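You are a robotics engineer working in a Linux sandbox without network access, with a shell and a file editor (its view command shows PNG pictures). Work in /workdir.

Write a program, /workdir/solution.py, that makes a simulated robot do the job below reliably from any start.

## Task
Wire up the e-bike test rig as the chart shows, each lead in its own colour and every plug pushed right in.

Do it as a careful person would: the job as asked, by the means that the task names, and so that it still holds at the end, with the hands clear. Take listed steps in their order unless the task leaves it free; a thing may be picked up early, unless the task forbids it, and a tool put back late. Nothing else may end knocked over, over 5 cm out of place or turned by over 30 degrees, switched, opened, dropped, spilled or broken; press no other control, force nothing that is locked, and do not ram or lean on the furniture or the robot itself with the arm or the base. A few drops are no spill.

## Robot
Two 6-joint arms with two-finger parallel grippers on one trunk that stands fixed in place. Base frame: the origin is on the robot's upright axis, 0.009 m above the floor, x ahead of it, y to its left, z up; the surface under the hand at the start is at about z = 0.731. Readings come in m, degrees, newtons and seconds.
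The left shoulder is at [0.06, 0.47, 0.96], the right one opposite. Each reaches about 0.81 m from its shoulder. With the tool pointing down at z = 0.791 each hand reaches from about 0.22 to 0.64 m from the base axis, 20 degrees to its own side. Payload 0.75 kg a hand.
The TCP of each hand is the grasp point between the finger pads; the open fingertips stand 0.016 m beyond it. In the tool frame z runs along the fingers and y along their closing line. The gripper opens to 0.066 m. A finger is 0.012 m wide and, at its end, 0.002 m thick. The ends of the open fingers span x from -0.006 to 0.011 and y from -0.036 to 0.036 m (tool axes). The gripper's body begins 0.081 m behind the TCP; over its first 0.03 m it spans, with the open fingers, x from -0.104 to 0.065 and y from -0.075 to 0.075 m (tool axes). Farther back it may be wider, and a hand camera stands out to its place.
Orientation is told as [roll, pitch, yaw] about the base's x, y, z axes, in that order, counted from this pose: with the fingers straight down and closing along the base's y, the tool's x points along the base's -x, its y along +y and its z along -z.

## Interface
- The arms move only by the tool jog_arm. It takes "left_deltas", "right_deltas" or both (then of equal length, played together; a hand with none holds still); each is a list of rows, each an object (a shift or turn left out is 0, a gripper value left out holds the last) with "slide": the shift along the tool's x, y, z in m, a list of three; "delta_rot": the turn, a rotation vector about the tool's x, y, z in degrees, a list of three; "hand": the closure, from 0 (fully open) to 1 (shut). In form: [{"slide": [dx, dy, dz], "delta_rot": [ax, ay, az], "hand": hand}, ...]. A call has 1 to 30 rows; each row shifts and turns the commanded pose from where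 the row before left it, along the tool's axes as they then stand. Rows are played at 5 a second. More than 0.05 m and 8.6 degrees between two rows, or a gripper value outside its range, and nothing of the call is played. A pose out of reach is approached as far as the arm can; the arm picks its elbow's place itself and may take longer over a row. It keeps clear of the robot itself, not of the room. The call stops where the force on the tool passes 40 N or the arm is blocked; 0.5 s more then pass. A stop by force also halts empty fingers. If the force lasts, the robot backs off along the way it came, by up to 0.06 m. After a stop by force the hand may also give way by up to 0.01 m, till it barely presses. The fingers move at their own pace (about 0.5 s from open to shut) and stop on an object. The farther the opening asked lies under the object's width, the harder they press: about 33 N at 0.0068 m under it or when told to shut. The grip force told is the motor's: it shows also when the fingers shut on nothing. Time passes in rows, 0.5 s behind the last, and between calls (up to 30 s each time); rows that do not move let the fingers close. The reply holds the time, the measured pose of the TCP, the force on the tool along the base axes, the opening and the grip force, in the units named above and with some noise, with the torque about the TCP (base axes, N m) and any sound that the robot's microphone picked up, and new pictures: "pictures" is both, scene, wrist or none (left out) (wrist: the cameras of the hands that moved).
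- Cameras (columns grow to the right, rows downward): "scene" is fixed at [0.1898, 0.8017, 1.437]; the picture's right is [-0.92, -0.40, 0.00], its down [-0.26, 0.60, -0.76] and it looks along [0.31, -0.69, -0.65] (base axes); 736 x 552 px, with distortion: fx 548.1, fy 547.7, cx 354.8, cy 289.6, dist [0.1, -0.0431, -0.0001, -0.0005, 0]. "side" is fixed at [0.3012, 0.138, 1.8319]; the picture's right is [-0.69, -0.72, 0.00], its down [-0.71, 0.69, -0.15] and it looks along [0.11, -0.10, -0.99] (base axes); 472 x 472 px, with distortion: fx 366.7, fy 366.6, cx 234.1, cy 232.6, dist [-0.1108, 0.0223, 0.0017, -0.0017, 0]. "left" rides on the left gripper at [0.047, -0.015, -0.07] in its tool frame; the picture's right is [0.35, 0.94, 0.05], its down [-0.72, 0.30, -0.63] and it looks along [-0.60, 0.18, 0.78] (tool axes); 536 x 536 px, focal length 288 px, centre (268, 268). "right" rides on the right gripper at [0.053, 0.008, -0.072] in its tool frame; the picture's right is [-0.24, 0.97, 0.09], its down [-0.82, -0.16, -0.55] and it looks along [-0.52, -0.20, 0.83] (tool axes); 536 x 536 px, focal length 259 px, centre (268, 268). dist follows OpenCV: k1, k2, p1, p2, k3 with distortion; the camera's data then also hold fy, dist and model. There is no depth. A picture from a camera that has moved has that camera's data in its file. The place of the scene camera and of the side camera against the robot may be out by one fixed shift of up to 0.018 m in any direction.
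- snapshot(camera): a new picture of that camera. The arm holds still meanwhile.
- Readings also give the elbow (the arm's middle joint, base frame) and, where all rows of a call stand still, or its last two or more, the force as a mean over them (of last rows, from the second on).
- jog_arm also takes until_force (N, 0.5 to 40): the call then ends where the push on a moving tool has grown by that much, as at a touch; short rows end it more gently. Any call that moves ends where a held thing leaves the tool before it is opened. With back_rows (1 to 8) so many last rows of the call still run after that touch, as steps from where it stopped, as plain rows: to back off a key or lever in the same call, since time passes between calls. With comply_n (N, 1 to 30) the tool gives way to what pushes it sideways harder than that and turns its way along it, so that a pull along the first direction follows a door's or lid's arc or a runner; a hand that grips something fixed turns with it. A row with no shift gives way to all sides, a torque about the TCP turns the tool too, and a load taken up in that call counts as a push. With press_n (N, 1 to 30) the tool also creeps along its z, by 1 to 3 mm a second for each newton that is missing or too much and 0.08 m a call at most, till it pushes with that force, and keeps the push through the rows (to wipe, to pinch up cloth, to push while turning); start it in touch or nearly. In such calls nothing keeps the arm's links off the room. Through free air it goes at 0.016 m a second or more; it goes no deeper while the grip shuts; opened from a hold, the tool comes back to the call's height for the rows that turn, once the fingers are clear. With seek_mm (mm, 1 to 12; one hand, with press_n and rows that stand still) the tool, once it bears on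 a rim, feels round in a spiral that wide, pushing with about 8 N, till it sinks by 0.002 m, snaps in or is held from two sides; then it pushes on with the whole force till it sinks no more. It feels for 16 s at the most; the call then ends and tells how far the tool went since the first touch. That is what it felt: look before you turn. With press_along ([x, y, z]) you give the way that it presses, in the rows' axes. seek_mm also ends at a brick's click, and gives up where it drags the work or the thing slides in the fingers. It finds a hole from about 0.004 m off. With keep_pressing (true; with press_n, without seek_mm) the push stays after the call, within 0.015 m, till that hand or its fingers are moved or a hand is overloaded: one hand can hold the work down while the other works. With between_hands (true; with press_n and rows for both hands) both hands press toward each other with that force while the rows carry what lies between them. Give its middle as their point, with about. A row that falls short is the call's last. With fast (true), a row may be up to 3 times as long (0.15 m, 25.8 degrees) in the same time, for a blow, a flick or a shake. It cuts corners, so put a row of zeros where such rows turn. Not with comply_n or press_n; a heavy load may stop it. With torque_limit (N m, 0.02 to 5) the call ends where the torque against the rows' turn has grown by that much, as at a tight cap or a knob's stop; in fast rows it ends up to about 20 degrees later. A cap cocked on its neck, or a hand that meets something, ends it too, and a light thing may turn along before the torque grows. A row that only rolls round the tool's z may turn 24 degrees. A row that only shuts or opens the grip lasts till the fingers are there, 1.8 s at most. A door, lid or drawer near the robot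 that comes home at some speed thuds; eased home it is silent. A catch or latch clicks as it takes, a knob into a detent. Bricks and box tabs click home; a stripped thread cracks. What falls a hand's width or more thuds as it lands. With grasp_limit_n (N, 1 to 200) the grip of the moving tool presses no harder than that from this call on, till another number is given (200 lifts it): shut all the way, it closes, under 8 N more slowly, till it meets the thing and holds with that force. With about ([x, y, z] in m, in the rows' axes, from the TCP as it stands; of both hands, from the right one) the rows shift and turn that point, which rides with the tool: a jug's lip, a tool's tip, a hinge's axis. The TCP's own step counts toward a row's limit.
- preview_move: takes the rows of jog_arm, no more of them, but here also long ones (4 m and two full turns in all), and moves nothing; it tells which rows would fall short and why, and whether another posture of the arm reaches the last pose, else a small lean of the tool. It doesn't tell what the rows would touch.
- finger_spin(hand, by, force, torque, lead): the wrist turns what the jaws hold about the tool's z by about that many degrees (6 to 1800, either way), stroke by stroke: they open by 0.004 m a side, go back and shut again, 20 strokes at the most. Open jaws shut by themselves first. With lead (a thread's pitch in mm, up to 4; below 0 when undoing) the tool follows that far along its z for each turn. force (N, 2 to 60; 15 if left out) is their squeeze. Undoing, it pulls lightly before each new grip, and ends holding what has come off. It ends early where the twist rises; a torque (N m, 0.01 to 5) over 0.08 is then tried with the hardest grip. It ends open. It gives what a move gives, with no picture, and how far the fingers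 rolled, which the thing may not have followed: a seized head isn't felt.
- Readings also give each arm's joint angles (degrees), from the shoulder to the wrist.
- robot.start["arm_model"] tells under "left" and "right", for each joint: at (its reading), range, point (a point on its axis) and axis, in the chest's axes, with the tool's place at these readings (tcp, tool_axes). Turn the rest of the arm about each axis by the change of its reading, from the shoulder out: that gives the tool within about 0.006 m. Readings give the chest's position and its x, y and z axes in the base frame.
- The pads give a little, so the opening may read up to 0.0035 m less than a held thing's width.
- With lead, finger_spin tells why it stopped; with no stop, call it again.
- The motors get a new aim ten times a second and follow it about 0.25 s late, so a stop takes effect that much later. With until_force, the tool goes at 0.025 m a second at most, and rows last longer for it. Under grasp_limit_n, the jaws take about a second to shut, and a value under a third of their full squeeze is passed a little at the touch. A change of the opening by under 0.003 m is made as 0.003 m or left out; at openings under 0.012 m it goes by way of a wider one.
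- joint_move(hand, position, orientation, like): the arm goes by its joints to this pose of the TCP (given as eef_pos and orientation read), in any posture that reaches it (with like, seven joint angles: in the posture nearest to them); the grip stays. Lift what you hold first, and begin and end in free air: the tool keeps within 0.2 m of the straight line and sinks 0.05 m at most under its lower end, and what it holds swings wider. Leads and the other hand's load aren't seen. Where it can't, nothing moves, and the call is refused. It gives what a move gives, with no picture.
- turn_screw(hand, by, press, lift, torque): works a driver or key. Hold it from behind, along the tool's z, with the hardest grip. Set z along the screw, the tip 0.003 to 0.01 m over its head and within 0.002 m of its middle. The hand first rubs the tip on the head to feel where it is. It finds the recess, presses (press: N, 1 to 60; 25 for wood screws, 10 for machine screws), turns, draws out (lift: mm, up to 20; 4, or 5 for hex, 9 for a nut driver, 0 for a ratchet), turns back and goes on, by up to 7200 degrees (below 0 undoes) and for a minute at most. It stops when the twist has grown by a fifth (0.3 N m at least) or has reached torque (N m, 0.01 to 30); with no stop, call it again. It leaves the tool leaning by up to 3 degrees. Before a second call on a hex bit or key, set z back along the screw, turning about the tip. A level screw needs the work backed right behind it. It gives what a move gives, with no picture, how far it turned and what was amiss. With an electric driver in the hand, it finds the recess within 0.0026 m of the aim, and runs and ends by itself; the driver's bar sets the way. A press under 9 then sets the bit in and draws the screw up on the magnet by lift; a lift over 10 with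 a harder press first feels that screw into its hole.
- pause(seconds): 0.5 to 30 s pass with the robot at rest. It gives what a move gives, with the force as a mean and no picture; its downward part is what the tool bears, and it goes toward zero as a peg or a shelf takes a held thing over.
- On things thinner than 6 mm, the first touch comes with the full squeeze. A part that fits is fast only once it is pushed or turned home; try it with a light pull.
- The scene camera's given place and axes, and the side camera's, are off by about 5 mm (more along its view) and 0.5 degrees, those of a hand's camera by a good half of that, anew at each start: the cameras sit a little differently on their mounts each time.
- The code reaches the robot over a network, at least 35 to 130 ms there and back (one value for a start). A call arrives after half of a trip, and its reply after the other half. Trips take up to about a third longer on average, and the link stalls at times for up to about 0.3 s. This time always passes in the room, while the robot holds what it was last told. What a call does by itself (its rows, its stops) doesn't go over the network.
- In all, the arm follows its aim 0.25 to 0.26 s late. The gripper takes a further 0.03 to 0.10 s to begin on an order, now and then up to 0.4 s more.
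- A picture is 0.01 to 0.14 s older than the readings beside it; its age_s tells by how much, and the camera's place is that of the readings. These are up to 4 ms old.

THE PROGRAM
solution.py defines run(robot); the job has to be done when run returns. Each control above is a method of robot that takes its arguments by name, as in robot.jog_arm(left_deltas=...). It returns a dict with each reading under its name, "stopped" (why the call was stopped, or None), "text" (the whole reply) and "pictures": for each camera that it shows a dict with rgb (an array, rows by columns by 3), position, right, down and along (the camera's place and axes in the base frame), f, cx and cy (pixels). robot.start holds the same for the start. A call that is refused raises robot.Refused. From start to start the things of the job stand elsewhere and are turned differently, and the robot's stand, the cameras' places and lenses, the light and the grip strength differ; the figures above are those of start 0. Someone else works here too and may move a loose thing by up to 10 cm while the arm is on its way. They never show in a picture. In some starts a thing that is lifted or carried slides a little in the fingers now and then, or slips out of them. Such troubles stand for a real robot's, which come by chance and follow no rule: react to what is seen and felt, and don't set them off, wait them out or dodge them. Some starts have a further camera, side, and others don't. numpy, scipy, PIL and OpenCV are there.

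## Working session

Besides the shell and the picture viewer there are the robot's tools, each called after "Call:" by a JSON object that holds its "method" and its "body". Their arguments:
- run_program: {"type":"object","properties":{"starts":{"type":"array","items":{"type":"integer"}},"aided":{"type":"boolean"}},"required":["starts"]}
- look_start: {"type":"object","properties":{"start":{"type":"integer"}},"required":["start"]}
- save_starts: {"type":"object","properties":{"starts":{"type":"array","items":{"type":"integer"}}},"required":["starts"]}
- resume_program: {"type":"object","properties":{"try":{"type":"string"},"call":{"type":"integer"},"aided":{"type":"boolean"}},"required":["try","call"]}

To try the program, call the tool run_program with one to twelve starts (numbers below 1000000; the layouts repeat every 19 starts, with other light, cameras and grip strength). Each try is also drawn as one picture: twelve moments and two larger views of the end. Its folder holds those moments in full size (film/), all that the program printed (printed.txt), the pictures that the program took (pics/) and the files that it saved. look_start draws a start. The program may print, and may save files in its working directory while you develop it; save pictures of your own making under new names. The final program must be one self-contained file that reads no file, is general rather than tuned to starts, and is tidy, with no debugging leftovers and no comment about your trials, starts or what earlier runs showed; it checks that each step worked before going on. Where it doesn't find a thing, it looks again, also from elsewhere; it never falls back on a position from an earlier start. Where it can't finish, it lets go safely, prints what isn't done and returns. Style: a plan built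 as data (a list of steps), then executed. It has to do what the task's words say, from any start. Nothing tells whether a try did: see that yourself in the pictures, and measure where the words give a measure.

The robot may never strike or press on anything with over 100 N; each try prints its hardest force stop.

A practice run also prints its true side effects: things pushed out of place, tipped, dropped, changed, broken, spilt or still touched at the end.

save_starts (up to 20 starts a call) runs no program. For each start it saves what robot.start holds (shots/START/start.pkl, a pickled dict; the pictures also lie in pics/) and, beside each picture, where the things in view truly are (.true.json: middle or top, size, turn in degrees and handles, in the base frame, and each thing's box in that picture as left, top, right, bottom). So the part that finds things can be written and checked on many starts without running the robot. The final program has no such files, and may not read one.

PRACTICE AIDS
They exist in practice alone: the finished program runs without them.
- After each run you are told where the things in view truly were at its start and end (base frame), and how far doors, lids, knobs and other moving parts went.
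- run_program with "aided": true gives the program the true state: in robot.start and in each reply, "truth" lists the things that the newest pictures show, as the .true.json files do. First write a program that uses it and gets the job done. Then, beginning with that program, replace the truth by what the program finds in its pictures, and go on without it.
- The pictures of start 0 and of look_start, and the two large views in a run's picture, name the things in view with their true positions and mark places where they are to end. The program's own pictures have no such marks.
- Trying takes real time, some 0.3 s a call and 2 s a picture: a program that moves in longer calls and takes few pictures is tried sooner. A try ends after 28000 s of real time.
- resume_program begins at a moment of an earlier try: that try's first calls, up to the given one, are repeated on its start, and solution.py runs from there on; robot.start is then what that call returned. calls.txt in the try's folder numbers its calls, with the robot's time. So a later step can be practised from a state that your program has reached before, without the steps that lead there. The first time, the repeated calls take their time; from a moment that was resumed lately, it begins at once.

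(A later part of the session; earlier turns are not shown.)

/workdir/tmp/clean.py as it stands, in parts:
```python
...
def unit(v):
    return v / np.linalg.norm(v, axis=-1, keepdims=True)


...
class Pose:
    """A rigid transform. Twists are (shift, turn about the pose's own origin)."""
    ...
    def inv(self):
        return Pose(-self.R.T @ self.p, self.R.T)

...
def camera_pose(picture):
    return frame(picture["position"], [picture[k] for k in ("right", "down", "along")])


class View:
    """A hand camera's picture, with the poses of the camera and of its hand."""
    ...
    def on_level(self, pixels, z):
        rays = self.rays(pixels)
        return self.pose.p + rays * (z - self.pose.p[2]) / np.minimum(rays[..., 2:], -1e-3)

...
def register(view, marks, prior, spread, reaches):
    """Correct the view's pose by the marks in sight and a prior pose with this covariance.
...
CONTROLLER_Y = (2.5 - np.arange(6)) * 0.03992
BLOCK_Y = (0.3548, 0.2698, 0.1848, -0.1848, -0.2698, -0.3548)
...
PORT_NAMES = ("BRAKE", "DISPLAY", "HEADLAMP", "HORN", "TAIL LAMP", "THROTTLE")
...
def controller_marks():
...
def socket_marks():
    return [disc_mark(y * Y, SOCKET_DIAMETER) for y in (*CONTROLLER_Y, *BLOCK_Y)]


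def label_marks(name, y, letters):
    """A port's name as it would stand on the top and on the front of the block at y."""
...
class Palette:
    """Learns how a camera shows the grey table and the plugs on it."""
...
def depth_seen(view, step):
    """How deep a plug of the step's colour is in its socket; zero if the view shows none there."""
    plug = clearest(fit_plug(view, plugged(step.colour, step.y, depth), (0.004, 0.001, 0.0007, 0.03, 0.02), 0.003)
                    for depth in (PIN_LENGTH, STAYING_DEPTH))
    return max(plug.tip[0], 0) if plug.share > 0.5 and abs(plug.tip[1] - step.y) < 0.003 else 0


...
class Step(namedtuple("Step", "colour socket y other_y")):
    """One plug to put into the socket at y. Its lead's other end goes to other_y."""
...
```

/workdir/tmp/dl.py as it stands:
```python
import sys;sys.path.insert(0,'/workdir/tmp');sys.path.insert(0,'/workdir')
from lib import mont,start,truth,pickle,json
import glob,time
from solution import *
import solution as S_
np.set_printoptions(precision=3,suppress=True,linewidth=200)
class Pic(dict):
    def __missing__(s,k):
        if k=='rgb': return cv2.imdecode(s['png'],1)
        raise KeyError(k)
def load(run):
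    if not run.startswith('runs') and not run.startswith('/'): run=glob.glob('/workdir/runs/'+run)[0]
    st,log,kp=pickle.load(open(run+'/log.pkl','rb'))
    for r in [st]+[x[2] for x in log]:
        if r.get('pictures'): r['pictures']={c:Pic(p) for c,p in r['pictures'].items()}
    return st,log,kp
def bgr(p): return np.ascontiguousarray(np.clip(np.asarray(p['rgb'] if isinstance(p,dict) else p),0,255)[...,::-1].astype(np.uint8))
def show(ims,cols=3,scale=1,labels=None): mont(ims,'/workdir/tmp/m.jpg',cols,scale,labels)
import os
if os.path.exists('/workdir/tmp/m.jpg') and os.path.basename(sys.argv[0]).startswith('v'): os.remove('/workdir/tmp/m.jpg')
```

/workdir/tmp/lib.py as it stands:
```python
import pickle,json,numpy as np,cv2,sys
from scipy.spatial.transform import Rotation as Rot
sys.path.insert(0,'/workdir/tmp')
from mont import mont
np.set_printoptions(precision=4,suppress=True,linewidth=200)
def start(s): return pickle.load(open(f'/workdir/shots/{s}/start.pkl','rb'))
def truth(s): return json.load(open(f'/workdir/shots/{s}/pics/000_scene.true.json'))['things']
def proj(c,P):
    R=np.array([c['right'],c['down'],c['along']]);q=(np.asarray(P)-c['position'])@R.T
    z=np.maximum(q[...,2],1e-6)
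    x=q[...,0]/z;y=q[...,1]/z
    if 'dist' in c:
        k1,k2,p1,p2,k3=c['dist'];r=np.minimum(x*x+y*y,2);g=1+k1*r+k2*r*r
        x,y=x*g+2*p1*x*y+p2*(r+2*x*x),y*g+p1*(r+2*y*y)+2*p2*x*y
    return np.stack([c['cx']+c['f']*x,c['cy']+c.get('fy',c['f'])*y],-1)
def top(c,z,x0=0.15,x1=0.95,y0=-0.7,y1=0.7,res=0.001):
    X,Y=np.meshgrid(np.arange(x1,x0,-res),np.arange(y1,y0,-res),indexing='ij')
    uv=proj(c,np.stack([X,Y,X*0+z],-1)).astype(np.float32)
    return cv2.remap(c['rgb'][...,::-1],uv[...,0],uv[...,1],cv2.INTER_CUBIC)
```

View /workdir/tmp/m.jpg

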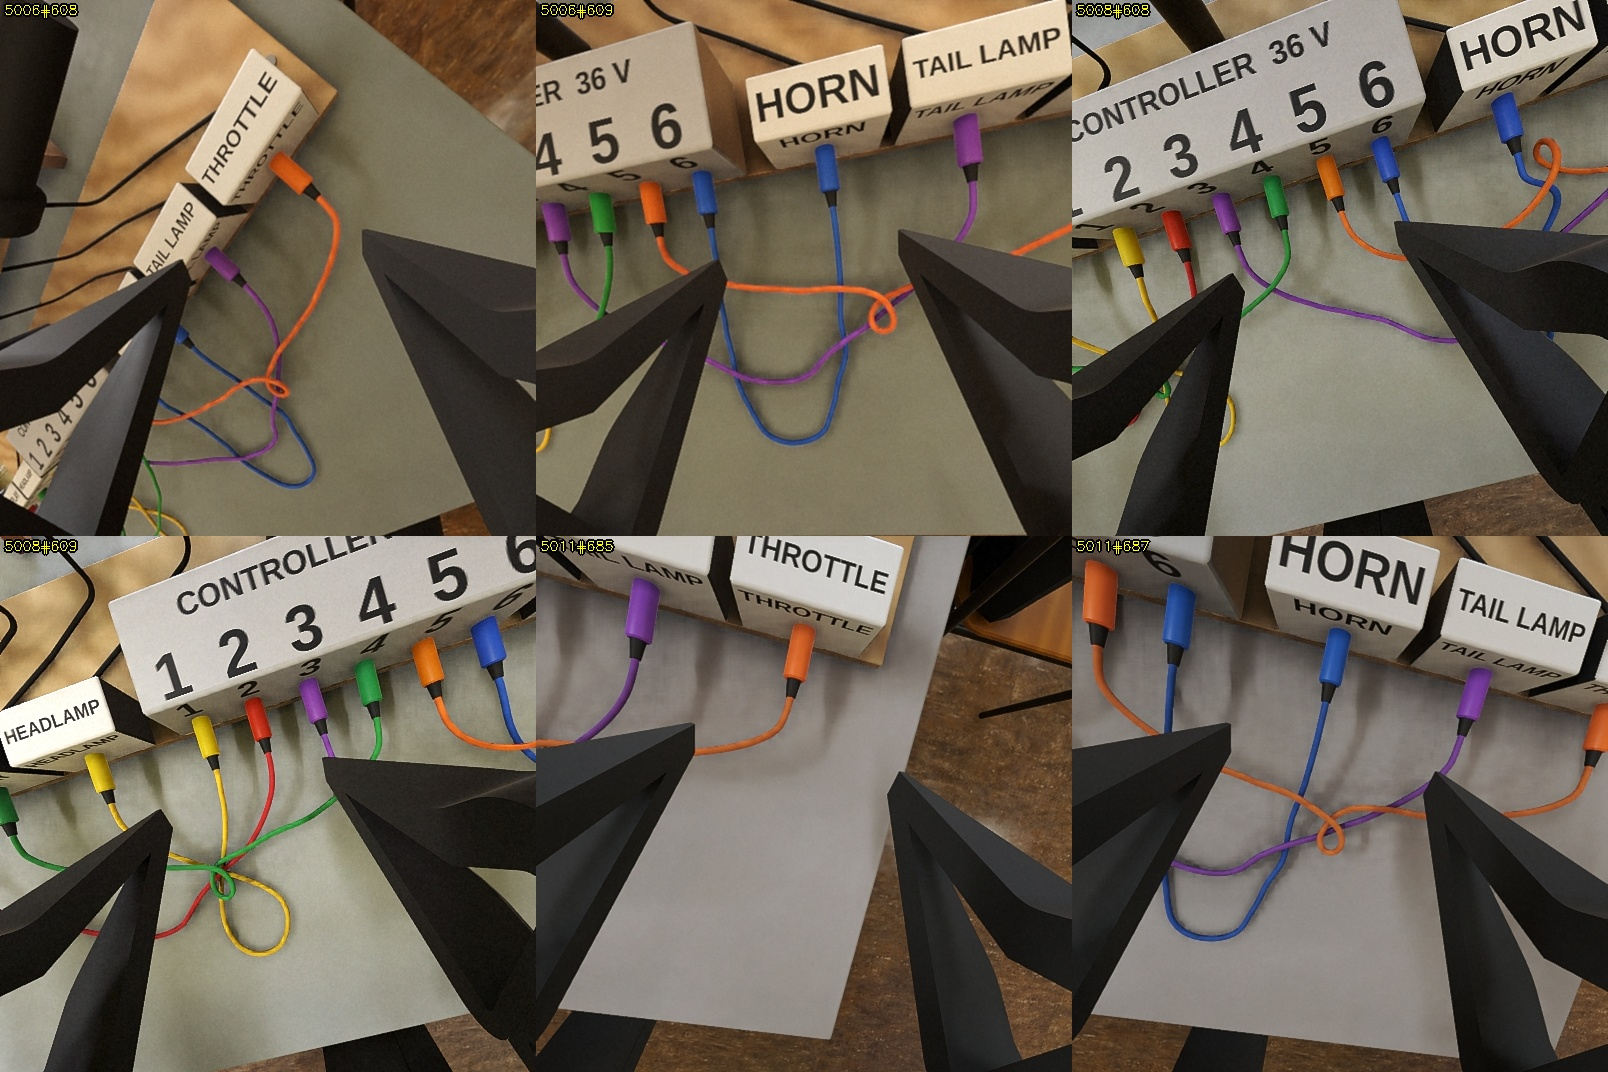

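```bash
cd /workdir/tmp && cat > t75.py <<'E'
# from a clean run: pictures that follow a long run of calls without a picture (= a push) and how deep the plug then is
from dl import *
from PIL import Image
marks=controller_marks()+socket_marks()+[m for n,y in zip(PORT_NAMES,BLOCK_Y) for m in label_marks(n,y,2)]
YS=[*BLOCK_Y[:3],*CONTROLLER_Y,*BLOCK_Y[3:]];C='red green yellow yellow red purple green orange blue blue purple orange'.split();N='BR DI HE 1 2 3 4 5 6 HO TA TH'.split()
for a in sys.argv[1:]:
    run,v=a.split(':');x0,y0,z,x1,y1=map(float,v.split(','))
    ey=unit(np.array([x0-x1,y0-y1,0]));ex=np.cross(ey,Z);rig=Pose(np.array([(x0+x1)/2,(y0+y1)/2,z])+.014*ex,np.c_[ex,ey,Z])
    prev=0;out=[];pp=None
    for f in sorted(glob.glob(f'../runs/{run}/pics/*t.json'),key=lambda f:int(f.split('/')[-1].split('_')[0])):
        n=int(f.split('/')[-1].split('_')[0]);p=json.load(open(f));gap,prev=n-prev,n;pose=rig.inv()@camera_pose(p)
        if gap>=13:
            p['rgb']=np.array(Image.open(f[:-4]+'png').convert('RGB'));v=View(p,pose,Pose(),Palette())
            register(v,marks,v.pose,np.diag([.02]*3+[.07]*3)**2,(60,8,2))
            k=np.argmin(np.abs(np.array(YS)-v.on_level((268,230),0)[1]))
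            out.append(f'{N[k]}#{n}:{depth_seen(v,Step(C[k],"",YS[k],0))*1e3:.1f}')
    print(run[-4:],len(out),*out)
E
python3 t75.py 050_start5000:.525,.258,.779,.588,-.449 050_start5001:.518,.514,.777,.517,-.195 050_start5002:.556,.493,.768,.548,-.217 050_start5003:.553,.449,.765,.568,-.261 050_start5004:.607,.509,.781,.624,-.2 050_start5005:.497,.494,.765,.57,-.212 050_start5006:.545,.263,.771,.483,-.444 050_start5007:.505,.461,.772,.559,-.247 050_start5008:.494,.31,.77,.484,-.399 050_start5009:.521,.314,.773,.478,-.394 050_start5010:.543,.393,.773,.523,-.317 050_start5011:.161,.84,.783,.663,.339
```

```text
5000 15 1#60:0.0 6#101:0.0 6#133:0.0 HO#175:0.0 1#236:10.8 HE#280:10.3 2#332:10.8 BR#372:10.7 TA#427:10.7 3#469:10.8 5#525:0.0 TH#550:0.0 TH#586:10.5 DI#637:10.4 4#677:0.0
5001 12 6#78:10.6 HO#127:10.1 1#178:10.6 HE#221:10.4 TA#280:10.5 3#322:10.6 2#370:10.8 BR#408:10.7 5#457:10.5 TH#502:10.1 DI#550:10.4 4#583:10.3
5002 15 1#90:10.4 HE#134:10.2 TA#189:10.4 3#233:0.0 3#263:0.0 3#285:10.7 5#331:10.7 TH#373:10.0 6#421:11.1 HO#464:10.5 DI#512:10.5 4#557:10.4 HO#581:10.5 2#622:10.3 BR#664:10.5
5003 14 5#93:10.4 TH#136:10.3 1#183:10.5 HE#222:10.2 TA#279:9.9 3#330:10.1 6#371:11.0 HO#413:10.3 DI#460:10.8 4#505:10.6 5#532:10.0 2#558:0.0 2#592:10.0 BR#637:10.5
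5004 16 5#82:10.8 TH#111:0.0 TH#131:0.0 TH#164:10.1 1#216:9.7 HE#258:10.4 HO#291:0.0 TA#330:10.2 3#370:10.6 6#420:10.8 TA#443:0.0 HO#480:10.2 DI#525:10.5 4#564:10.7 2#608:20.1 BR#645:10.1
5005 14 1#86:10.4 HE#130:10.5 TA#175:10.2 3#202:0.0 3#237:10.6 5#290:10.6 TH#341:11.4 6#388:10.7 HO#433:10.4 DI#482:10.2 4#520:10.8 HO#544:10.5 2#595:10.2 BR#635:10.2
5006 13 1#83:10.9 HE#126:9.9 5#155:0.0 6#202:10.4 HO#246:10.4 2#313:5.3 BR#350:10.0 TA#395:9.6 3#436:10.3 5#477:10.0 TH#514:10.1 DI#562:9.9 4#606:10.4
5007 17 6#81:10.9 HO#131:0.0 5#179:0.0 TH#240:10.6 1#285:10.9 HE#324:10.5 DI#371:10.2 4#416:6.7 4#437:0.0 4#459:0.0 4#483:0.0 3#497:0.0 4#535:0.0 2#608:0.0 BR#645:0.0 TA#693:10.3 3#736:0.0
5008 13 1#54:0.0 6#107:10.5 HO#151:10.2 5#203:10.2 TH#244:9.5 1#294:10.9 HE#337:10.6 2#381:10.2 BR#427:10.1 TA#473:10.3 3#514:10.4 DI#564:10.6 4#603:10.4
5009 19 1#93:10.8 HE#135:10.4 TA#197:10.2 5#219:0.0 3#285:3.4 3#311:10.6 2#338:0.0 6#383:10.5 HO#423:11.0 2#466:10.6 BR#515:10.9 TA#548:10.1 3#572:0.0 5#609:0.0 5#646:4.0 5#668:0.0 TH#713:9.9 DI#760:10.6 4#803:10.6
5010 15 6#89:0.0 TH#142:10.4 3#172:0.0 1#205:10.7 HE#246:10.5 6#291:10.8 HO#333:10.7 1#360:10.5 2#411:10.1 DI#434:0.0 BR#497:10.3 TA#545:10.6 2#583:10.5 DI#635:10.3 4#677:10.6
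5011 16 1#82:0.0 HE#128:9.3 6#182:0.0 6#204:10.6 HO#249:10.4 2#295:10.4 BR#352:10.3 TA#410:10.1 3#447:0.0 5#492:10.0 TH#544:9.6 4#568:0.0 1#589:10.6 DI#633:10.3 2#653:5.6 4#683:10.5
```

```bash
cd /workdir/tmp && cat > vg.py <<'E'
from dl import *
ims=[];lb=[]
for a in sys.argv[3:]:
    run,rs=a.split(':')
    for r in rs.split(','):
        lo,hi=map(int,r.split('-'))
        for f in sorted(glob.glob(f'../runs/{run}/pics/*t.png')):
            n=int(f.split('/')[-1].split('_')[0])
            if lo<=n<=hi: ims.append(cv2.resize(cv2.imread(f)[20:400,90:470],(int(sys.argv[2]),)*2,interpolation=cv2.INTER_AREA));lb.append(f'{run[-4:]}#{n}')
show(ims,int(sys.argv[1]),1,lb)
E
python3 vg.py 8 220 050_start5009:197-340,548-690 050_start5007:385-540
```

```text
(no output)
```

View /workdir/tmp/m.jpg

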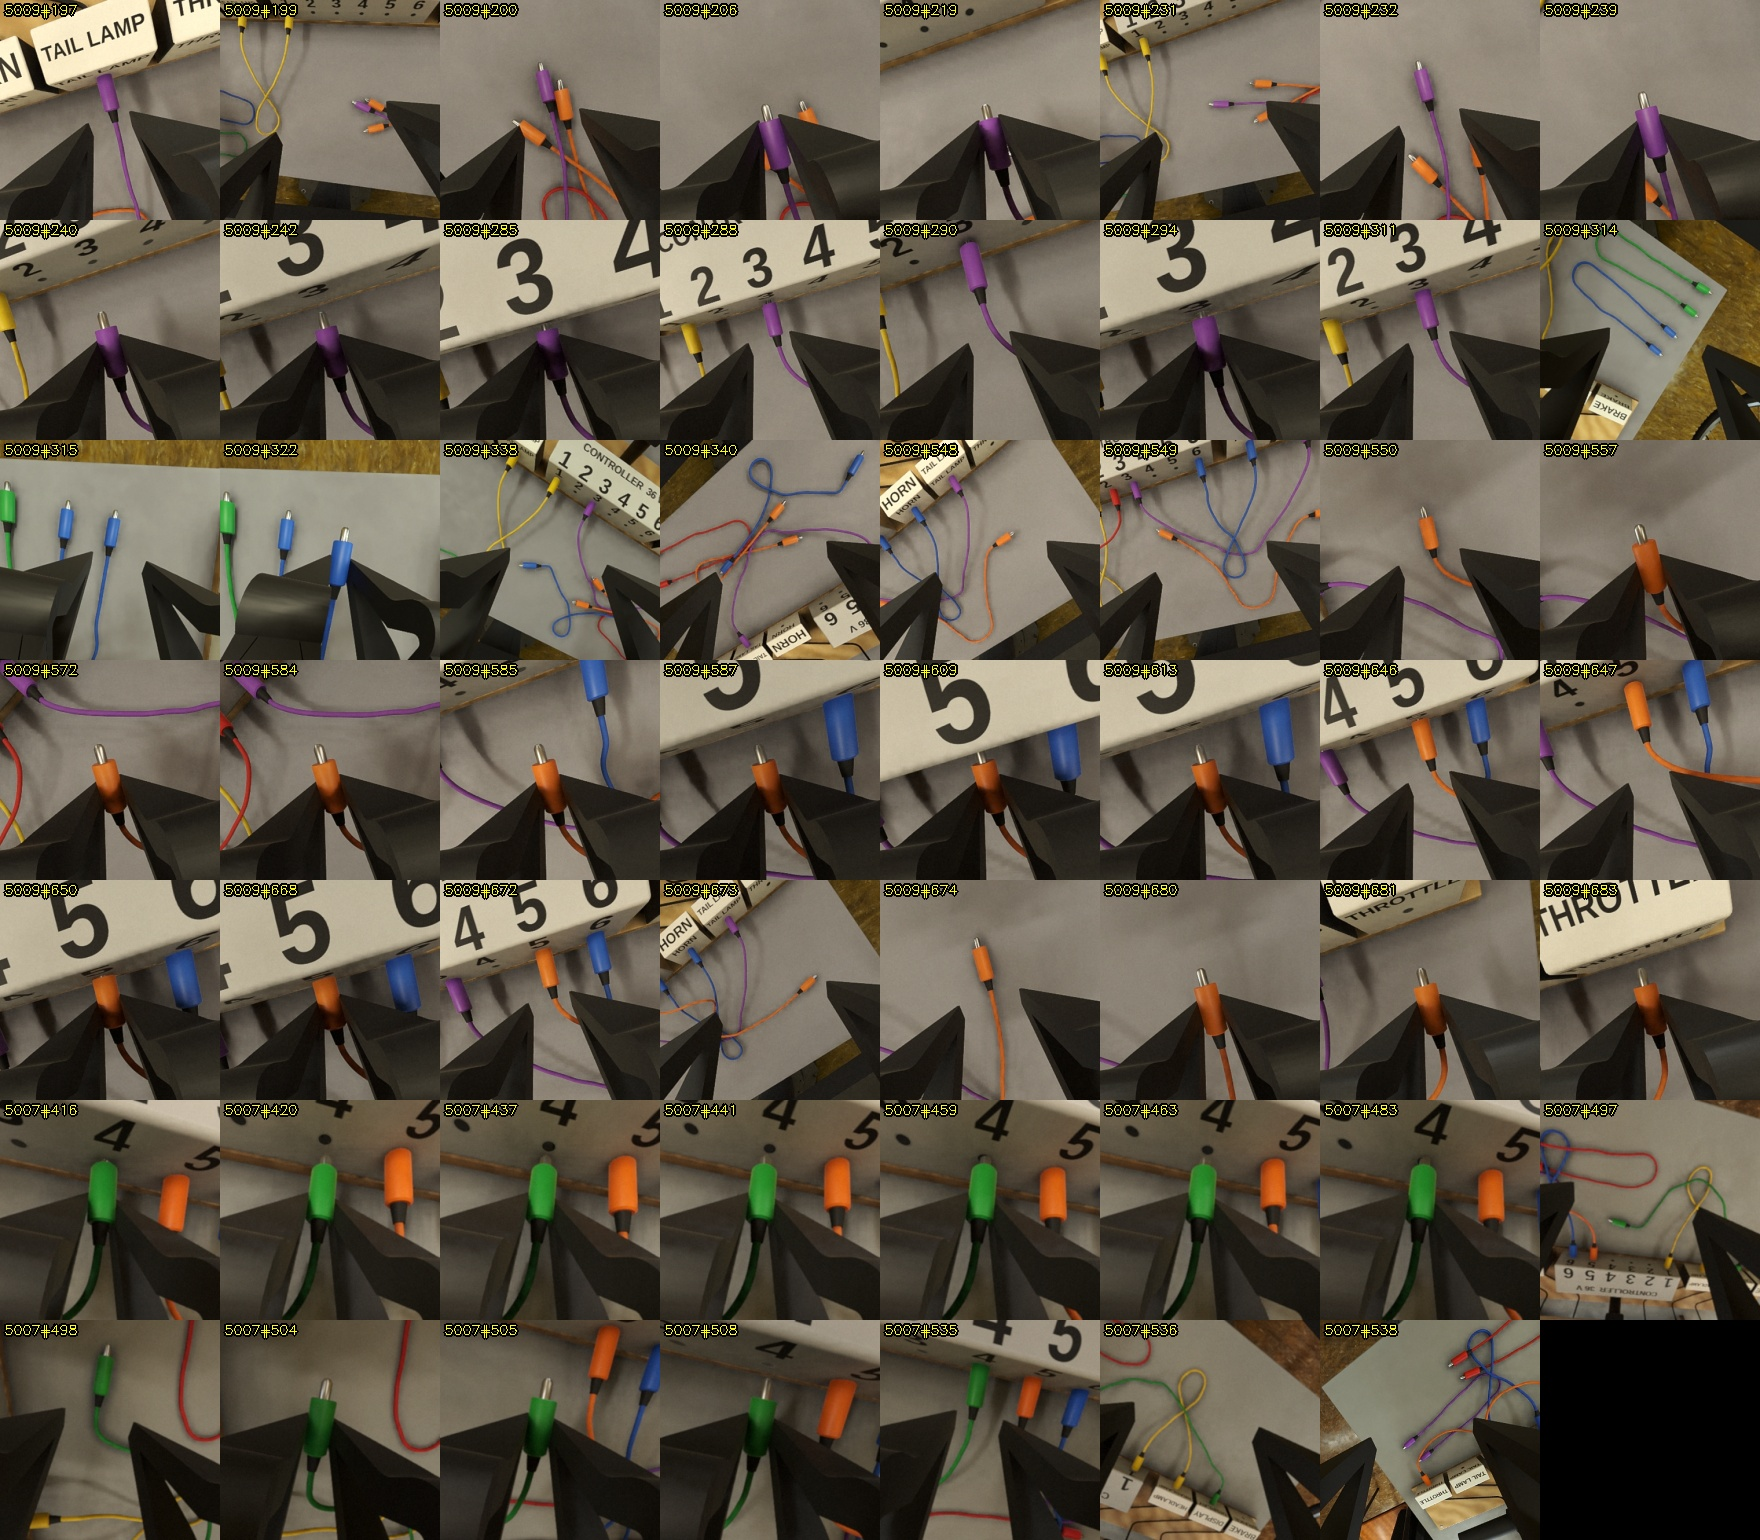

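Call:
{"method": "run_program", "body": {"starts": [5012,5013,5014,5015,5016,5017,5018,218437,407911,563280,842655,990124]}}

```text
start 5012: the program ran to its end; ended at 816 s after 565 calls; force stops 0; side effects: none; picture: runs/051_start5012/film.png
truly, at the start (base frame, m): yellow lead middle [0.441, -0.093, 0.747]; yellow plug middle [0.41, 0.028, 0.751], turned -177.0 degrees; yellow plug middle [0.458, 0.031, 0.751], turned -177.0 degrees; red lead middle [0.248, -0.293, 0.742]; red plug middle [0.302, -0.407, 0.751], turned -145.0 degrees; red plug middle [0.339, -0.375, 0.751], turned -140.0 degrees; purple lead middle [0.39, -0.286, 0.747]; purple plug middle [0.441, -0.401, 0.751], turned 36.0 degrees; purple plug middle [0.48, -0.373, 0.751], turned -145.0 degrees; green lead middle [0.243, 0.175, 0.747]; green plug middle [0.202, 0.293, 0.751], turned 10.0 degrees; green plug middle [0.25, 0.3, 0.751], turned 8.0 degrees; orange lead middle [0.264, -0.146, 0.747]; orange plug middle [0.261, -0.021, 0.751], turned 176.0 degrees; orange plug middle [0.3, -0.028, 0.751], turned 164.0 degrees; blue lead middle [0.396, 0.12, 0.747]
truly, at the end (base frame, m): yellow lead middle [0.375, 0.095, 0.758]; yellow plug middle [0.49, 0.074, 0.779], turned 94.0 degrees; yellow plug middle [0.48, 0.158, 0.778], turned 60.0 degrees; red lead middle [0.387, 0.171, 0.765]; red plug middle [0.46, 0.327, 0.779], turned -83.0 degrees; red plug middle [0.495, 0.034, 0.779], turned -84.0 degrees; purple lead middle [0.447, -0.159, 0.764]; purple plug middle [0.5, -0.006, 0.779], turned 5.0 degrees; purple plug middle [0.535, -0.293, 0.779], turned -59.0 degrees; green lead middle [0.413, 0.089, 0.77]; green plug middle [0.47, 0.242, 0.779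], turned -94.0 degrees; orange lead middle [0.435, -0.243, 0.764]; orange plug middle [0.51, -0.085, 0.779], turned -85.0 degrees; orange plug middle [0.545, -0.378, 0.779], turned -102.0 degrees; blue lead middle [0.43, -0.21, 0.759]; blue plug middle [0.525, -0.209, 0.779], turned -73.0 degrees
12 of 12 plugs are right in.

start 5013: the program ran to its end; ended at 1142 s after 705 calls; force stops 0; side effects: none; picture: runs/051_start5013/film.png
truly, at the start (base frame, m): yellow lead middle [0.563, -0.388, 0.753]; yellow plug middle [0.51, -0.276, 0.755], turned 14.0 degrees; yellow plug middle [0.557, -0.262, 0.755], turned 15.0 degrees; red lead middle [0.439, -0.494, 0.751]; red plug middle [0.366, -0.595, 0.755], turned -25.0 degrees; red plug middle [0.41, -0.616, 0.755], turned 154.0 degrees; purple lead middle [0.571, -0.501, 0.753]; purple plug middle [0.524, -0.619, 0.755], turned -18.0 degrees; purple plug middle [0.565, -0.623, 0.755], turned -11.0 degrees; green lead middle [0.402, -0.051, 0.751]; green plug middle [0.366, 0.068, 0.755], turned 8.0 degrees; green plug middle [0.413, 0.073, 0.755], turned 7.0 degrees; orange lead middle [0.442, -0.269, 0.751]; orange plug middle [0.478, -0.149, 0.755], turned 89.0 degrees; orange plug middle [0.521, -0.172, 0.755], turned 151.0 degrees; blue lead middle [0.51, -0.073, 0.751]
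truly, at the end (base frame, m): yellow lead middle [0.508, -0.14, 0.762]; yellow plug middle [0.619, -0.174, 0.782], turned -62.0 degrees; yellow plug middle [0.621, -0.09, 0.783], turned 87.0 degrees; red lead middle [0.553, -0.066, 0.774]; red plug middle [0.624, 0.08, 0.783], turned 91.0 degrees; red plug middle [0.618, -0.214, 0.783], turned -107.0 degrees; purple lead middle [0.523, -0.392, 0.773]; purple plug middle [0.618, -0.255, 0.783], turned -91.0 degrees; purple plug middle [0.612, -0.545, 0.783], turned -91.0 degrees; green lead middle [0.546, -0.149, 0.776]; green plug middle [0.617, -0.295, 0.783], turned -149.0 degrees; green plug middle [0.622, -0.005, 0.783], turned 90.0 degrees; orange lead middle [0.544, -0.481, 0.767]; orange plug middle [0.611, -0.629, 0.783], turned 146.0 degrees; orange plug middle [0.616, -0.335, 0.783], turned 83.0 degrees; blue lead middle [0.502, -0.399, 0.766]
12 of 12 plugs are right in.

start 5014: the program ran to its end; ended at 877 s after 601 calls; force stops 0; side effects: none; picture: runs/051_start5014/film.png
truly, at the start (base frame, m): yellow lead middle [0.482, -0.102, 0.735]; yellow plug middle [0.408, -0.008, 0.739], turned 36.0 degrees; yellow plug middle [0.447, 0.019, 0.739], turned -145.0 degrees; red lead middle [0.274, -0.201, 0.735]; red plug middle [0.31, -0.32, 0.739], turned -153.0 degrees; red plug middle [0.352, -0.298, 0.739], turned -153.0 degrees; purple lead middle [0.425, -0.257, 0.735]; purple plug middle [0.48, -0.378, 0.739], turned 30.0 degrees; purple plug middle [0.509, -0.336, 0.739], turned 30.0 degrees; green lead middle [0.264, 0.143, 0.735]; green plug middle [0.241, 0.265, 0.739], turned 179.0 degrees; green plug middle [0.289, 0.266, 0.739], turned 179.0 degrees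; orange lead middle [0.341, -0.073, 0.735]; orange plug middle [0.262, 0.014, 0.739], turned 27.0 degrees; orange plug middle [0.297, 0.052, 0.739], turned 172.0 degrees; blue lead middle [0.44, 0.261, 0.735]
truly, at the end (base frame, m): yellow lead middle [0.388, 0.124, 0.746]; yellow plug middle [0.497, 0.105, 0.766], turned 95.0 degrees; yellow plug middle [0.489, 0.189, 0.766], turned 93.0 degrees; red lead middle [0.398, 0.204, 0.753]; red plug middle [0.473, 0.358, 0.766], turned -84.0 degrees; purple lead middle [0.428, -0.126, 0.75]; purple plug middle [0.505, 0.024, 0.766], turned -83.0 degrees; purple plug middle [0.533, -0.263, 0.766], turned -158.0 degrees; green lead middle [0.42, 0.121, 0.758]; green plug middle [0.509, -0.015, 0.765], turned -60.0 degrees; green plug middle [0.481, 0.273, 0.766], turned -92.0 degrees; orange lead middle [0.455, -0.208, 0.76]; orange plug middle [0.541, -0.348, 0.766], turned -90.0 degrees; orange plug middle [0.513, -0.055, 0.766], turned 95.0 degrees; blue lead middle [0.449, -0.162, 0.747]; blue plug middle [0.517, -0.094, 0.766], turned -85.0 degrees
12 of 12 plugs are right in.

start 5015: the program ran to its end; ended at 849 s after 580 calls; force stops 1, the hardest at 40 N; side effects: none; picture: runs/051_start5015/film.png
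truly, at the start (base frame, m): yellow lead middle [0.363, -0.265, 0.75]; yellow plug middle [0.397, -0.147, 0.752], turned 151.0 degrees; yellow plug middle [0.44, -0.169, 0.752], turned 152.0 degrees; red lead middle [0.352, -0.403, 0.748]; red plug middle [0.295, -0.514, 0.752], turned -16.0 degrees; red plug middle [0.341, -0.528, 0.752], turned 163.0 degrees; purple lead middle [0.383, -0.516, 0.748]; purple plug middle [0.359, -0.642, 0.752], turned 12.0 degrees; purple plug middle [0.406, -0.632, 0.752], turned -168.0 degrees; green lead middle [0.409, -0.072, 0.748]; green plug middle [0.425, 0.037, 0.752], turned -176.0 degrees; green plug middle [0.472, 0.04, 0.752], turned 4.0 degrees; orange lead middle [0.272, -0.399, 0.748]; orange plug middle [0.275, -0.274, 0.752], turned -12.0 degrees; orange plug middle [0.322, -0.285, 0.752], turned 164.0 degrees; blue lead middle [0.362, -0.006, 0.748]
truly, at the end (base frame, m): yellow lead middle [0.409, -0.106, 0.758]; yellow plug middle [0.527, -0.063, 0.779], turned 43.0 degrees; yellow plug middle [0.527, -0.148, 0.779], turned 29.0 degrees; red lead middle [0.432, -0.037, 0.767]; red plug middle [0.527, -0.187, 0.78], turned -23.0 degrees; red plug middle [0.526, 0.107, 0.78], turned -66.0 degrees; purple lead middle [0.438, -0.371, 0.772]; purple plug middle [0.528, -0.228, 0.779], turned -89.0 degrees; purple plug middle [0.529, -0.518, 0.779], turned -93.0 degrees; green lead middle [0.433, -0.117, 0.763]; green plug middle [0.527, 0.022, 0.779], turned 91.0 degrees; green plug middle [0.528, -0.268, 0.779], turned 76.0 degrees; orange lead middle [0.458, -0.456, 0.773]; orange plug middle [0.53, -0.603, 0.78], turned -109.0 degrees; orange plug middle [0.528, -0.308, 0.78], turned 124.0 degrees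; blue lead middle [0.412, -0.396, 0.77]
12 of 12 plugs are right in.

start 5016: the program ran to its end; ended at 842 s after 573 calls; force stops 0; side effects: none; picture: runs/051_start5016/film.png
truly, at the start (base frame, m): yellow lead middle [0.431, -0.004, 0.757]; yellow plug middle [0.436, 0.122, 0.748], turned -4.0 degrees; yellow plug middle [0.484, 0.103, 0.748], turned -26.0 degrees; red lead middle [0.376, -0.114, 0.746]; red plug middle [0.305, -0.22, 0.748], turned 156.0 degrees; red plug middle [0.35, -0.232, 0.748], turned 158.0 degrees; purple lead middle [0.417, -0.165, 0.746]; purple plug middle [0.385, -0.285, 0.748], turned 173.0 degrees; purple plug middle [0.434, -0.29, 0.748], turned -1.0 degrees; green lead middle [0.279, 0.319, 0.741]; green plug middle [0.318, 0.438, 0.748], turned -30.0 degrees; green plug middle [0.359, 0.414, 0.748], turned -30.0 degrees; orange lead middle [0.291, 0.103, 0.744]; orange plug middle [0.306, 0.227, 0.748], turned -18.0 degrees; orange plug middle [0.352, 0.212, 0.748], turned -14.0 degrees; blue lead middle [0.444, 0.342, 0.744]
truly, at the end (base frame, m): yellow lead middle [0.442, 0.261, 0.755]; yellow plug middle [0.551, 0.202, 0.776], turned -93.0 degrees; yellow plug middle [0.555, 0.286, 0.776], turned 81.0 degrees; red lead middle [0.486, 0.313, 0.763]; red plug middle [0.563, 0.456, 0.776], turned -89.0 degrees; red plug middle [0.55, 0.162, 0.776], turned 76.0 degrees; purple lead middle [0.449, -0.016, 0.757]; purple plug middle [0.547, 0.122, 0.776], turned -93.0 degrees; purple plug middle [0.534, -0.168, 0.776], turned -94.0 degrees; green lead middle [0.479, 0.229, 0.768]; green plug middle [0.546, 0.082, 0.776], turned 125.0 degrees; green plug middle [0.559, 0.371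, 0.776], turned -96.0 degrees; orange lead middle [0.443, -0.1, 0.761]; orange plug middle [0.544, 0.042, 0.776], turned -84.0 degrees; orange plug middle [0.53, -0.253, 0.776], turned 105.0 degrees; blue lead middle [0.434, -0.018, 0.758]
12 of 12 plugs are right in.

start 5017: the program ran to its end; ended at 933 s after 633 calls; force stops 0; side effects: none; picture: runs/051_start5017/film.png
truly, at the start (base frame, m): yellow lead middle [0.453, 0.177, 0.756]; yellow plug middle [0.461, 0.299, 0.755], turned -12.0 degrees; yellow plug middle [0.508, 0.288, 0.755], turned -12.0 degrees; red lead middle [0.485, 0.1, 0.752]; red plug middle [0.475, -0.015, 0.755], turned -161.0 degrees; red plug middle [0.526, -0.025, 0.755], turned -170.0 degrees; purple lead middle [0.51, -0.067, 0.754]; purple plug middle [0.518, -0.19, 0.755], turned 16.0 degrees; purple plug middle [0.565, -0.177, 0.755], turned 15.0 degrees; green lead middle [0.398, 0.478, 0.751]; green plug middle [0.325, 0.58, 0.755], turned 26.0 degrees; green plug middle [0.368, 0.6, 0.755], turned 25.0 degrees; orange lead middle [0.48, 0.097, 0.752]; orange plug middle [0.402, 0.198, 0.755], turned 25.0 degrees; orange plug middle [0.447, 0.214, 0.755], turned -155.0 degrees; blue lead middle [0.506, 0.463, 0.751]
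truly, at the end (base frame, m): yellow lead middle [0.48, 0.37, 0.764]; yellow plug middle [0.593, 0.416, 0.782], turned -81.0 degrees; yellow plug middle [0.604, 0.331, 0.782], turned -75.0 degrees; red lead middle [0.495, 0.428, 0.771]; red plug middle [0.607, 0.292, 0.782], turned -84.0 degrees; red plug middle [0.573, 0.584, 0.783], turned 88.0 degrees; purple lead middle [0.535, 0.096, 0.768]; purple plug middle [0.647, -0.036, 0.782], turned 105.0 degrees; purple plug middle [0.613, 0.252, 0.782], turned -39.0 degrees; green lead middle [0.526, 0.348, 0.778]; green plug middle [0.618, 0.212, 0.782], turned 120.0 degrees; green plug middle [0.583, 0.5, 0.782], turned 108.0 degrees; orange lead middle [0.547, 0.015, 0.764]; orange plug middle [0.623, 0.172, 0.782], turned -16.0 degrees; orange plug middle [0.658, -0.12, 0.782], turned 94.0 degrees; blue lead middle [0.628, 0.041, 0.779]
12 of 12 plugs are right in.

start 5018: the program ran to its end; ended at 848 s after 584 calls; force stops 0; side effects: none; picture: runs/051_start5018/film.png
truly, at the start (base frame, m): yellow lead middle [0.388, 0.015, 0.735]; yellow plug middle [0.459, 0.119, 0.738], turned -55.0 degrees; yellow plug middle [0.492, 0.084, 0.738], turned -47.0 degrees; red lead middle [0.375, -0.072, 0.735]; red plug middle [0.286, -0.157, 0.738], turned -37.0 degrees; red plug middle [0.321, -0.187, 0.738], turned -35.0 degrees; purple lead middle [0.437, -0.167, 0.734]; purple plug middle [0.373, -0.274, 0.738], turned -19.0 degrees; purple plug middle [0.418, -0.29, 0.738], turned 160.0 degrees; green lead middle [0.373, 0.372, 0.734]; green plug middle [0.345, 0.494, 0.738], turned 4.0 degrees; green plug middle [0.393, 0.495, 0.738], turned 2.0 degrees; orange lead middle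 [0.454, 0.156, 0.734]; orange plug middle [0.446, 0.281, 0.738], turned -21.0 degrees; orange plug middle [0.494, 0.275, 0.738], turned 173.0 degrees; blue lead middle [0.437, 0.289, 0.741]
truly, at the end (base frame, m): yellow lead middle [0.421, 0.223, 0.753]; yellow plug middle [0.537, 0.171, 0.765], turned 84.0 degrees; yellow plug middle [0.547, 0.255, 0.766], turned 84.0 degrees; red lead middle [0.454, 0.289, 0.751]; red plug middle [0.532, 0.131, 0.765], turned 88.0 degrees; red plug middle [0.566, 0.423, 0.766], turned -89.0 degrees; purple lead middle [0.416, -0.044, 0.749]; purple plug middle [0.494, -0.197, 0.766], turned 9.0 degrees; purple plug middle [0.528, 0.091, 0.766], turned 16.0 degrees; green lead middle [0.465, 0.204, 0.763]; green plug middle [0.523, 0.051, 0.766], turned 80.0 degrees; green plug middle [0.556, 0.339, 0.765], turned 81.0 degrees; orange lead middle [0.409, -0.126, 0.747]; orange plug middle [0.519, 0.011, 0.766], turned 80.0 degrees; orange plug middle [0.485, -0.281, 0.766], turned 81.0 degrees; blue lead middle [0.436, -0.057, 0.753]
12 of 12 plugs are right in.

start 218437: the program ran to its end; ended at 1092 s after 675 calls; force stops 0; side effects: none; picture: runs/051_start218437/film.png
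truly, at the start (base frame, m): yellow lead middle [0.44, -0.048, 0.744]; yellow plug middle [0.38, 0.061, 0.748], turned 19.0 degrees; yellow plug middle [0.426, 0.076, 0.748], turned 28.0 degrees; red lead middle [0.331, -0.141, 0.744]; red plug middle [0.306, -0.263, 0.748], turned 0.0 degrees; red plug middle [0.353, -0.265, 0.748], turned 180.0 degrees; purple lead middle [0.309, -0.212, 0.749]; purple plug middle [0.332, -0.332, 0.748], turned -6.0 degrees; purple plug middle [0.4, -0.293, 0.748], turned -143.0 degrees; green lead middle [0.353, 0.277, 0.744]; green plug middle [0.308, 0.394, 0.748], turned 12.0 degrees; green plug middle [0.356, 0.402, 0.748], turned 10.0 degrees; orange lead middle [0.408, 0.022, 0.746]; orange plug middle [0.371, 0.14, 0.748], turned 4.0 degrees; orange plug middle [0.419, 0.143, 0.748], turned -176.0 degrees; blue lead middle [0.484, 0.25, 0.744]
truly, at the end (base frame, m): yellow lead middle [0.424, 0.188, 0.758]; yellow plug middle [0.536, 0.138, 0.775], turned 0.0 degrees; yellow plug middle [0.538, 0.222, 0.775], turned 89.0 degrees; red lead middle [0.445, 0.246, 0.761]; red plug middle [0.535, 0.098, 0.775], turned 88.0 degrees; red plug middle [0.543, 0.392, 0.776], turned -87.0 degrees; purple lead middle [0.434, -0.085, 0.762]; purple plug middle [0.533, 0.057, 0.776], turned 125.0 degrees; purple plug middle [0.525, -0.232, 0.775], turned 78.0 degrees; green lead middle [0.44, 0.164, 0.766]; green plug middle [0.541, 0.307, 0.775], turned -2.0 degrees; green plug middle [0.533, 0.018, 0.776], turned -103.0 degrees; orange lead middle [0.435, -0.168, 0.755]; orange plug middle [0.531, -0.023, 0.775], turned -88.0 degrees; orange plug middle [0.523, -0.317, 0.776], turned -150.0 degrees; blue lead middle [0.412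, -0.088, 0.755]
12 of 12 plugs are right in.

start 407911: the program ran to its end; ended at 873 s after 597 calls; force stops 0; side effects: none; picture: runs/051_start407911/film.png
truly, at the start (base frame, m): yellow lead middle [0.422, -0.203, 0.753]; yellow plug middle [0.427, -0.078, 0.743], turned -4.0 degrees; yellow plug middle [0.474, -0.097, 0.743], turned -26.0 degrees; red lead middle [0.367, -0.313, 0.741]; red plug middle [0.296, -0.42, 0.743], turned 156.0 degrees; red plug middle [0.341, -0.432, 0.743], turned 158.0 degrees; purple lead middle [0.408, -0.365, 0.742]; purple plug middle [0.376, -0.485, 0.743], turned 173.0 degrees; purple plug middle [0.425, -0.49, 0.743], turned -1.0 degrees; green lead middle [0.269, 0.119, 0.736]; green plug middle [0.309, 0.238, 0.743], turned -30.0 degrees; green plug middle [0.35, 0.214, 0.743], turned -30.0 degrees; orange lead middle [0.282, -0.097, 0.74]; orange plug middle [0.297, 0.027, 0.743], turned -18.0 degrees; orange plug middle [0.342, 0.013, 0.743], turned -14.0 degrees; blue lead middle [0.434, 0.142, 0.74]
truly, at the end (base frame, m): yellow lead middle [0.424, 0.047, 0.755]; yellow plug middle [0.546, 0.087, 0.771], turned -92.0 degrees; yellow plug middle [0.542, 0.002, 0.77], turned -93.0 degrees; red lead middle [0.453, 0.114, 0.757]; red plug middle [0.54, -0.038, 0.771], turned -93.0 degrees; red plug middle [0.554, 0.257, 0.771], turned -19.0 degrees; purple lead middle [0.436, -0.218, 0.755]; purple plug middle [0.538, -0.078, 0.771], turned -92.0 degrees; purple plug middle [0.525, -0.367, 0.771], turned 30.0 degrees; green lead middle [0.447, 0.031, 0.763]; green plug middle [0.55, 0.172, 0.771], turned -86.0 degrees; green plug middle [0.536, -0.118, 0.771], turned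 -117.0 degrees; orange lead middle [0.434, -0.301, 0.757]; orange plug middle [0.535, -0.158, 0.771], turned -151.0 degrees; orange plug middle [0.521, -0.452, 0.772], turned -122.0 degrees; blue lead middle [0.511, -0.274, 0.758]
12 of 12 plugs are right in.

start 563280: the program ran to its end; ended at 850 s after 573 calls; force stops 0; side effects: none; picture: runs/051_start563280/film.png
truly, at the start (base frame, m): yellow lead middle [0.445, 0.194, 0.75]; yellow plug middle [0.463, 0.315, 0.752], turned 160.0 degrees; yellow plug middle [0.507, 0.304, 0.752], turned -18.0 degrees; red lead middle [0.31, 0.025, 0.748]; red plug middle [0.311, -0.1, 0.752], turned 12.0 degrees; red plug middle [0.358, -0.091, 0.752], turned -170.0 degrees; purple lead middle [0.475, 0.145, 0.748]; purple plug middle [0.491, 0.02, 0.752], turned 20.0 degrees; purple plug middle [0.537, 0.038, 0.752], turned -166.0 degrees; green lead middle [0.357, 0.475, 0.748]; green plug middle [0.303, 0.582, 0.752], turned -156.0 degrees; green plug middle [0.346, 0.602, 0.752], turned 26.0 degrees; orange lead middle [0.423, 0.373, 0.749]; orange plug middle [0.393, 0.495, 0.752], turned 3.0 degrees; orange plug middle [0.442, 0.495, 0.752], turned -124.0 degrees; blue lead middle [0.441, 0.503, 0.748]
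truly, at the end (base frame, m): yellow lead middle [0.441, 0.431, 0.76]; yellow plug middle [0.554, 0.394, 0.779], turned -84.0 degrees; yellow plug middle [0.553, 0.479, 0.779], turned 92.0 degrees; red lead middle [0.481, 0.5, 0.771]; red plug middle [0.549, 0.649, 0.78], turned 80.0 degrees; red plug middle [0.555, 0.354, 0.78], turned -89.0 degrees; purple lead middle [0.488, 0.167, 0.765]; purple plug middle [0.555, 0.314, 0.78], turned -15.0 degrees; purple plug middle [0.562, 0.024, 0.78], turned 91.0 degrees; green lead middle [0.477, 0.409, 0.768]; green plug middle [0.557, 0.274, 0.78], turned -89.0 degrees; green plug middle [0.551, 0.564, 0.78], turned -89.0 degrees; orange lead middle [0.493, 0.084, 0.763]; orange plug middle [0.564, -0.061, 0.78], turned -89.0 degrees; orange plug middle [0.558, 0.234, 0.78], turned 85.0 degrees; blue lead middle [0.446, 0.156, 0.762]
12 of 12 plugs are right in.

start 842655: the program ran to its end; ended at 1009 s after 652 calls; force stops 0; side effects: none; picture: runs/051_start842655/film.png
truly, at the start (base frame, m): yellow lead middle [0.512, -0.091, 0.742]; yellow plug middle [0.485, 0.031, 0.746], turned 2.0 degrees; yellow plug middle [0.533, 0.032, 0.746], turned -179.0 degrees; red lead middle [0.309, -0.327, 0.742]; red plug middle [0.315, -0.452, 0.746], turned 14.0 degrees; red plug middle [0.361, -0.44, 0.746], turned -168.0 degrees; purple lead middle [0.5, -0.283, 0.742]; purple plug middle [0.449, -0.397, 0.746], turned -13.0 degrees; purple plug middle [0.496, -0.407, 0.746], turned 167.0 degrees; green lead middle [0.376, 0.098, 0.742]; green plug middle [0.342, 0.219, 0.746], turned 7.0 degrees; green plug middle [0.39, 0.223, 0.746], turned 5.0 degrees; orange lead middle [0.358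, -0.12, 0.742]; orange plug middle [0.301, -0.009, 0.746], turned 17.0 degrees; orange plug middle [0.347, 0.004, 0.746], turned -165.0 degrees; blue lead middle [0.403, 0.206, 0.743]
truly, at the end (base frame, m): yellow lead middle [0.529, 0.129, 0.76]; yellow plug middle [0.551, 0.038, 0.773], turned 88.0 degrees; yellow plug middle [0.552, 0.123, 0.773], turned -111.0 degrees; red lead middle [0.483, 0.147, 0.76]; red plug middle [0.554, 0.293, 0.773], turned -97.0 degrees; red plug middle [0.55, -0.002, 0.773], turned -91.0 degrees; purple lead middle [0.451, -0.185, 0.756]; purple plug middle [0.546, -0.332, 0.773], turned -99.0 degrees; purple plug middle [0.55, -0.043, 0.774], turned 6.0 degrees; green lead middle [0.481, 0.063, 0.761]; green plug middle [0.55, -0.082, 0.773], turned -88.0 degrees; green plug middle [0.553, 0.207, 0.773], turned 2.0 degrees; orange lead middle [0.454, -0.269, 0.758]; orange plug middle [0.549, -0.122, 0.773], turned -79.0 degrees; orange plug middle [0.545, -0.417, 0.773], turned -95.0 degrees; blue lead middle [0.527, -0.243, 0.763]
12 of 12 plugs are right in.

start 990124: the program ran to its end; ended at 913 s after 597 calls; force stops 0; side effects: none; picture: runs/051_start990124/film.png
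truly, at the start (base frame, m): yellow lead middle [0.485, -0.037, 0.736]; yellow plug middle [0.453, 0.084, 0.739], turned -177.0 degrees; yellow plug middle [0.501, 0.087, 0.739], turned -177.0 degrees; red lead middle [0.291, -0.238, 0.731]; red plug middle [0.346, -0.351, 0.739], turned -145.0 degrees; red plug middle [0.383, -0.32, 0.739], turned -140.0 degrees; purple lead middle [0.434, -0.23, 0.736]; purple plug middle [0.485, -0.345, 0.739], turned 36.0 degrees; purple plug middle [0.524, -0.317, 0.739], turned -145.0 degrees; green lead middle [0.287, 0.231, 0.736]; green plug middle [0.246, 0.349, 0.739], turned 10.0 degrees; green plug middle [0.293, 0.356, 0.739], turned 8.0 degrees; orange lead middle [0.308, -0.09, 0.736]; orange plug middle [0.304, 0.034, 0.739], turned 176.0 degrees; orange plug middle [0.343, 0.028, 0.739], turned 164.0 degrees; blue lead middle [0.439, 0.176, 0.736]
truly, at the end (base frame, m): yellow lead middle [0.415, 0.162, 0.754]; yellow plug middle [0.534, 0.13, 0.767], turned 88.0 degrees; yellow plug middle [0.524, 0.214, 0.767], turned 97.0 degrees; red lead middle [0.43, 0.226, 0.755]; red plug middle [0.503, 0.383, 0.768], turned -84.0 degrees; red plug middle [0.539, 0.09, 0.767], turned -83.0 degrees; purple lead middle [0.47, -0.102, 0.75]; purple plug middle [0.544, 0.05, 0.767], turned -83.0 degrees; purple plug middle [0.579, -0.237, 0.767], turned -109.0 degrees; green lead middle [0.44, 0.141, 0.758]; green plug middle [0.549, 0.01, 0.767], turned -82.0 degrees; green plug middle [0.513, 0.299, 0.767], turned -74.0 degrees; orange lead middle [0.478, -0.187, 0.754]; orange plug middle [0.553, -0.029, 0.767], turned 103.0 degrees; orange plug middle [0.589, -0.322, 0.767], turned -93.0 degrees; blue lead middle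 [0.454, -0.083, 0.747]
12 of 12 plugs are right in.
```

```bash
cd /workdir/tmp && sed -i 's/\[-6:\]/[-7:]/' vf.py && python3 vf.py 051_start5012:.46,.327,.779,.545,-.378 051_start5013:.624,.08,.783,.611,-.629 051_start5014:.473,.358,.766,.541,-.348 051_start5015:.526,.107,.779,.53,-.603 051_start5016:.563,.456,.776,.53,-.253 051_start5017:.573,.584,.782,.658,-.12 && cp m.jpg m1.jpg; python3 vf.py 051_start5018:.566,.423,.766,.485,-.281 051_start218437:.543,.392,.775,.523,-.317 051_start407911:.554,.257,.771,.521,-.452 051_start563280:.549,.649,.78,.564,-.061 051_start842655:.554,.293,.773,.545,-.417 051_start990124:.503,.383,.767,.589,-.322; cmp ../solution.py clean_050.py && cmp ../solution.py ../runs/051_start5012/solution.py && echo same file
```

```text
051_start5012 [11.4 10.8 10.4 10.8 11.2 11.  10.8 10.7 10.4 10.7 10.6 10.8]
051_start5013 [11.5 10.8 10.8 10.7 10.7 10.7 10.7 10.7 10.6 10.8 10.6 10.8]
051_start5014 [10.9 10.9 10.9 10.8 10.9 10.5 10.2 10.5 10.4 10.4 10.2 10.6]
051_start5015 [11.  10.9 10.8 10.5 10.4 10.7 10.2  0.  10.8 10.6 10.9 10.8]
051_start5016 [11.1 10.6 10.6 10.8 10.6 10.3 11.1 10.7 10.9 10.5 10.5 10.9]
051_start5017 [10.5 10.6 10.5 10.6  9.5 10.6 10.6 10.2 11.  10.4  9.8 10.6]
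051_start5018 [10.6 10.6 10.6 10.6 10.2 10.7 11.  11.  10.9 11.1 11.  11. ]
051_start218437 [11.1 10.6 10.8 10.6 10.8 10.4 10.6 10.6 10.8 10.8 10.5 10.4]
051_start407911 [11.1 10.8 10.6 10.6 10.9 10.7 10.7 10.6 10.  10.6 10.5 10.5]
051_start563280 [10.6 10.4 10.8 10.5 10.6 10.3 10.9 10.5 10.7 11.1 11.3 10.7]
051_start842655 [11.  10.9 10.6 10.8 10.6 10.6 10.7 10.6 10.8 10.8 10.2 10.7]
051_start990124 [11.2 10.8 10.5 10.7 10.7 10.7 11.  10.6 10.6 10.7 10.7 10.6]
same file
```

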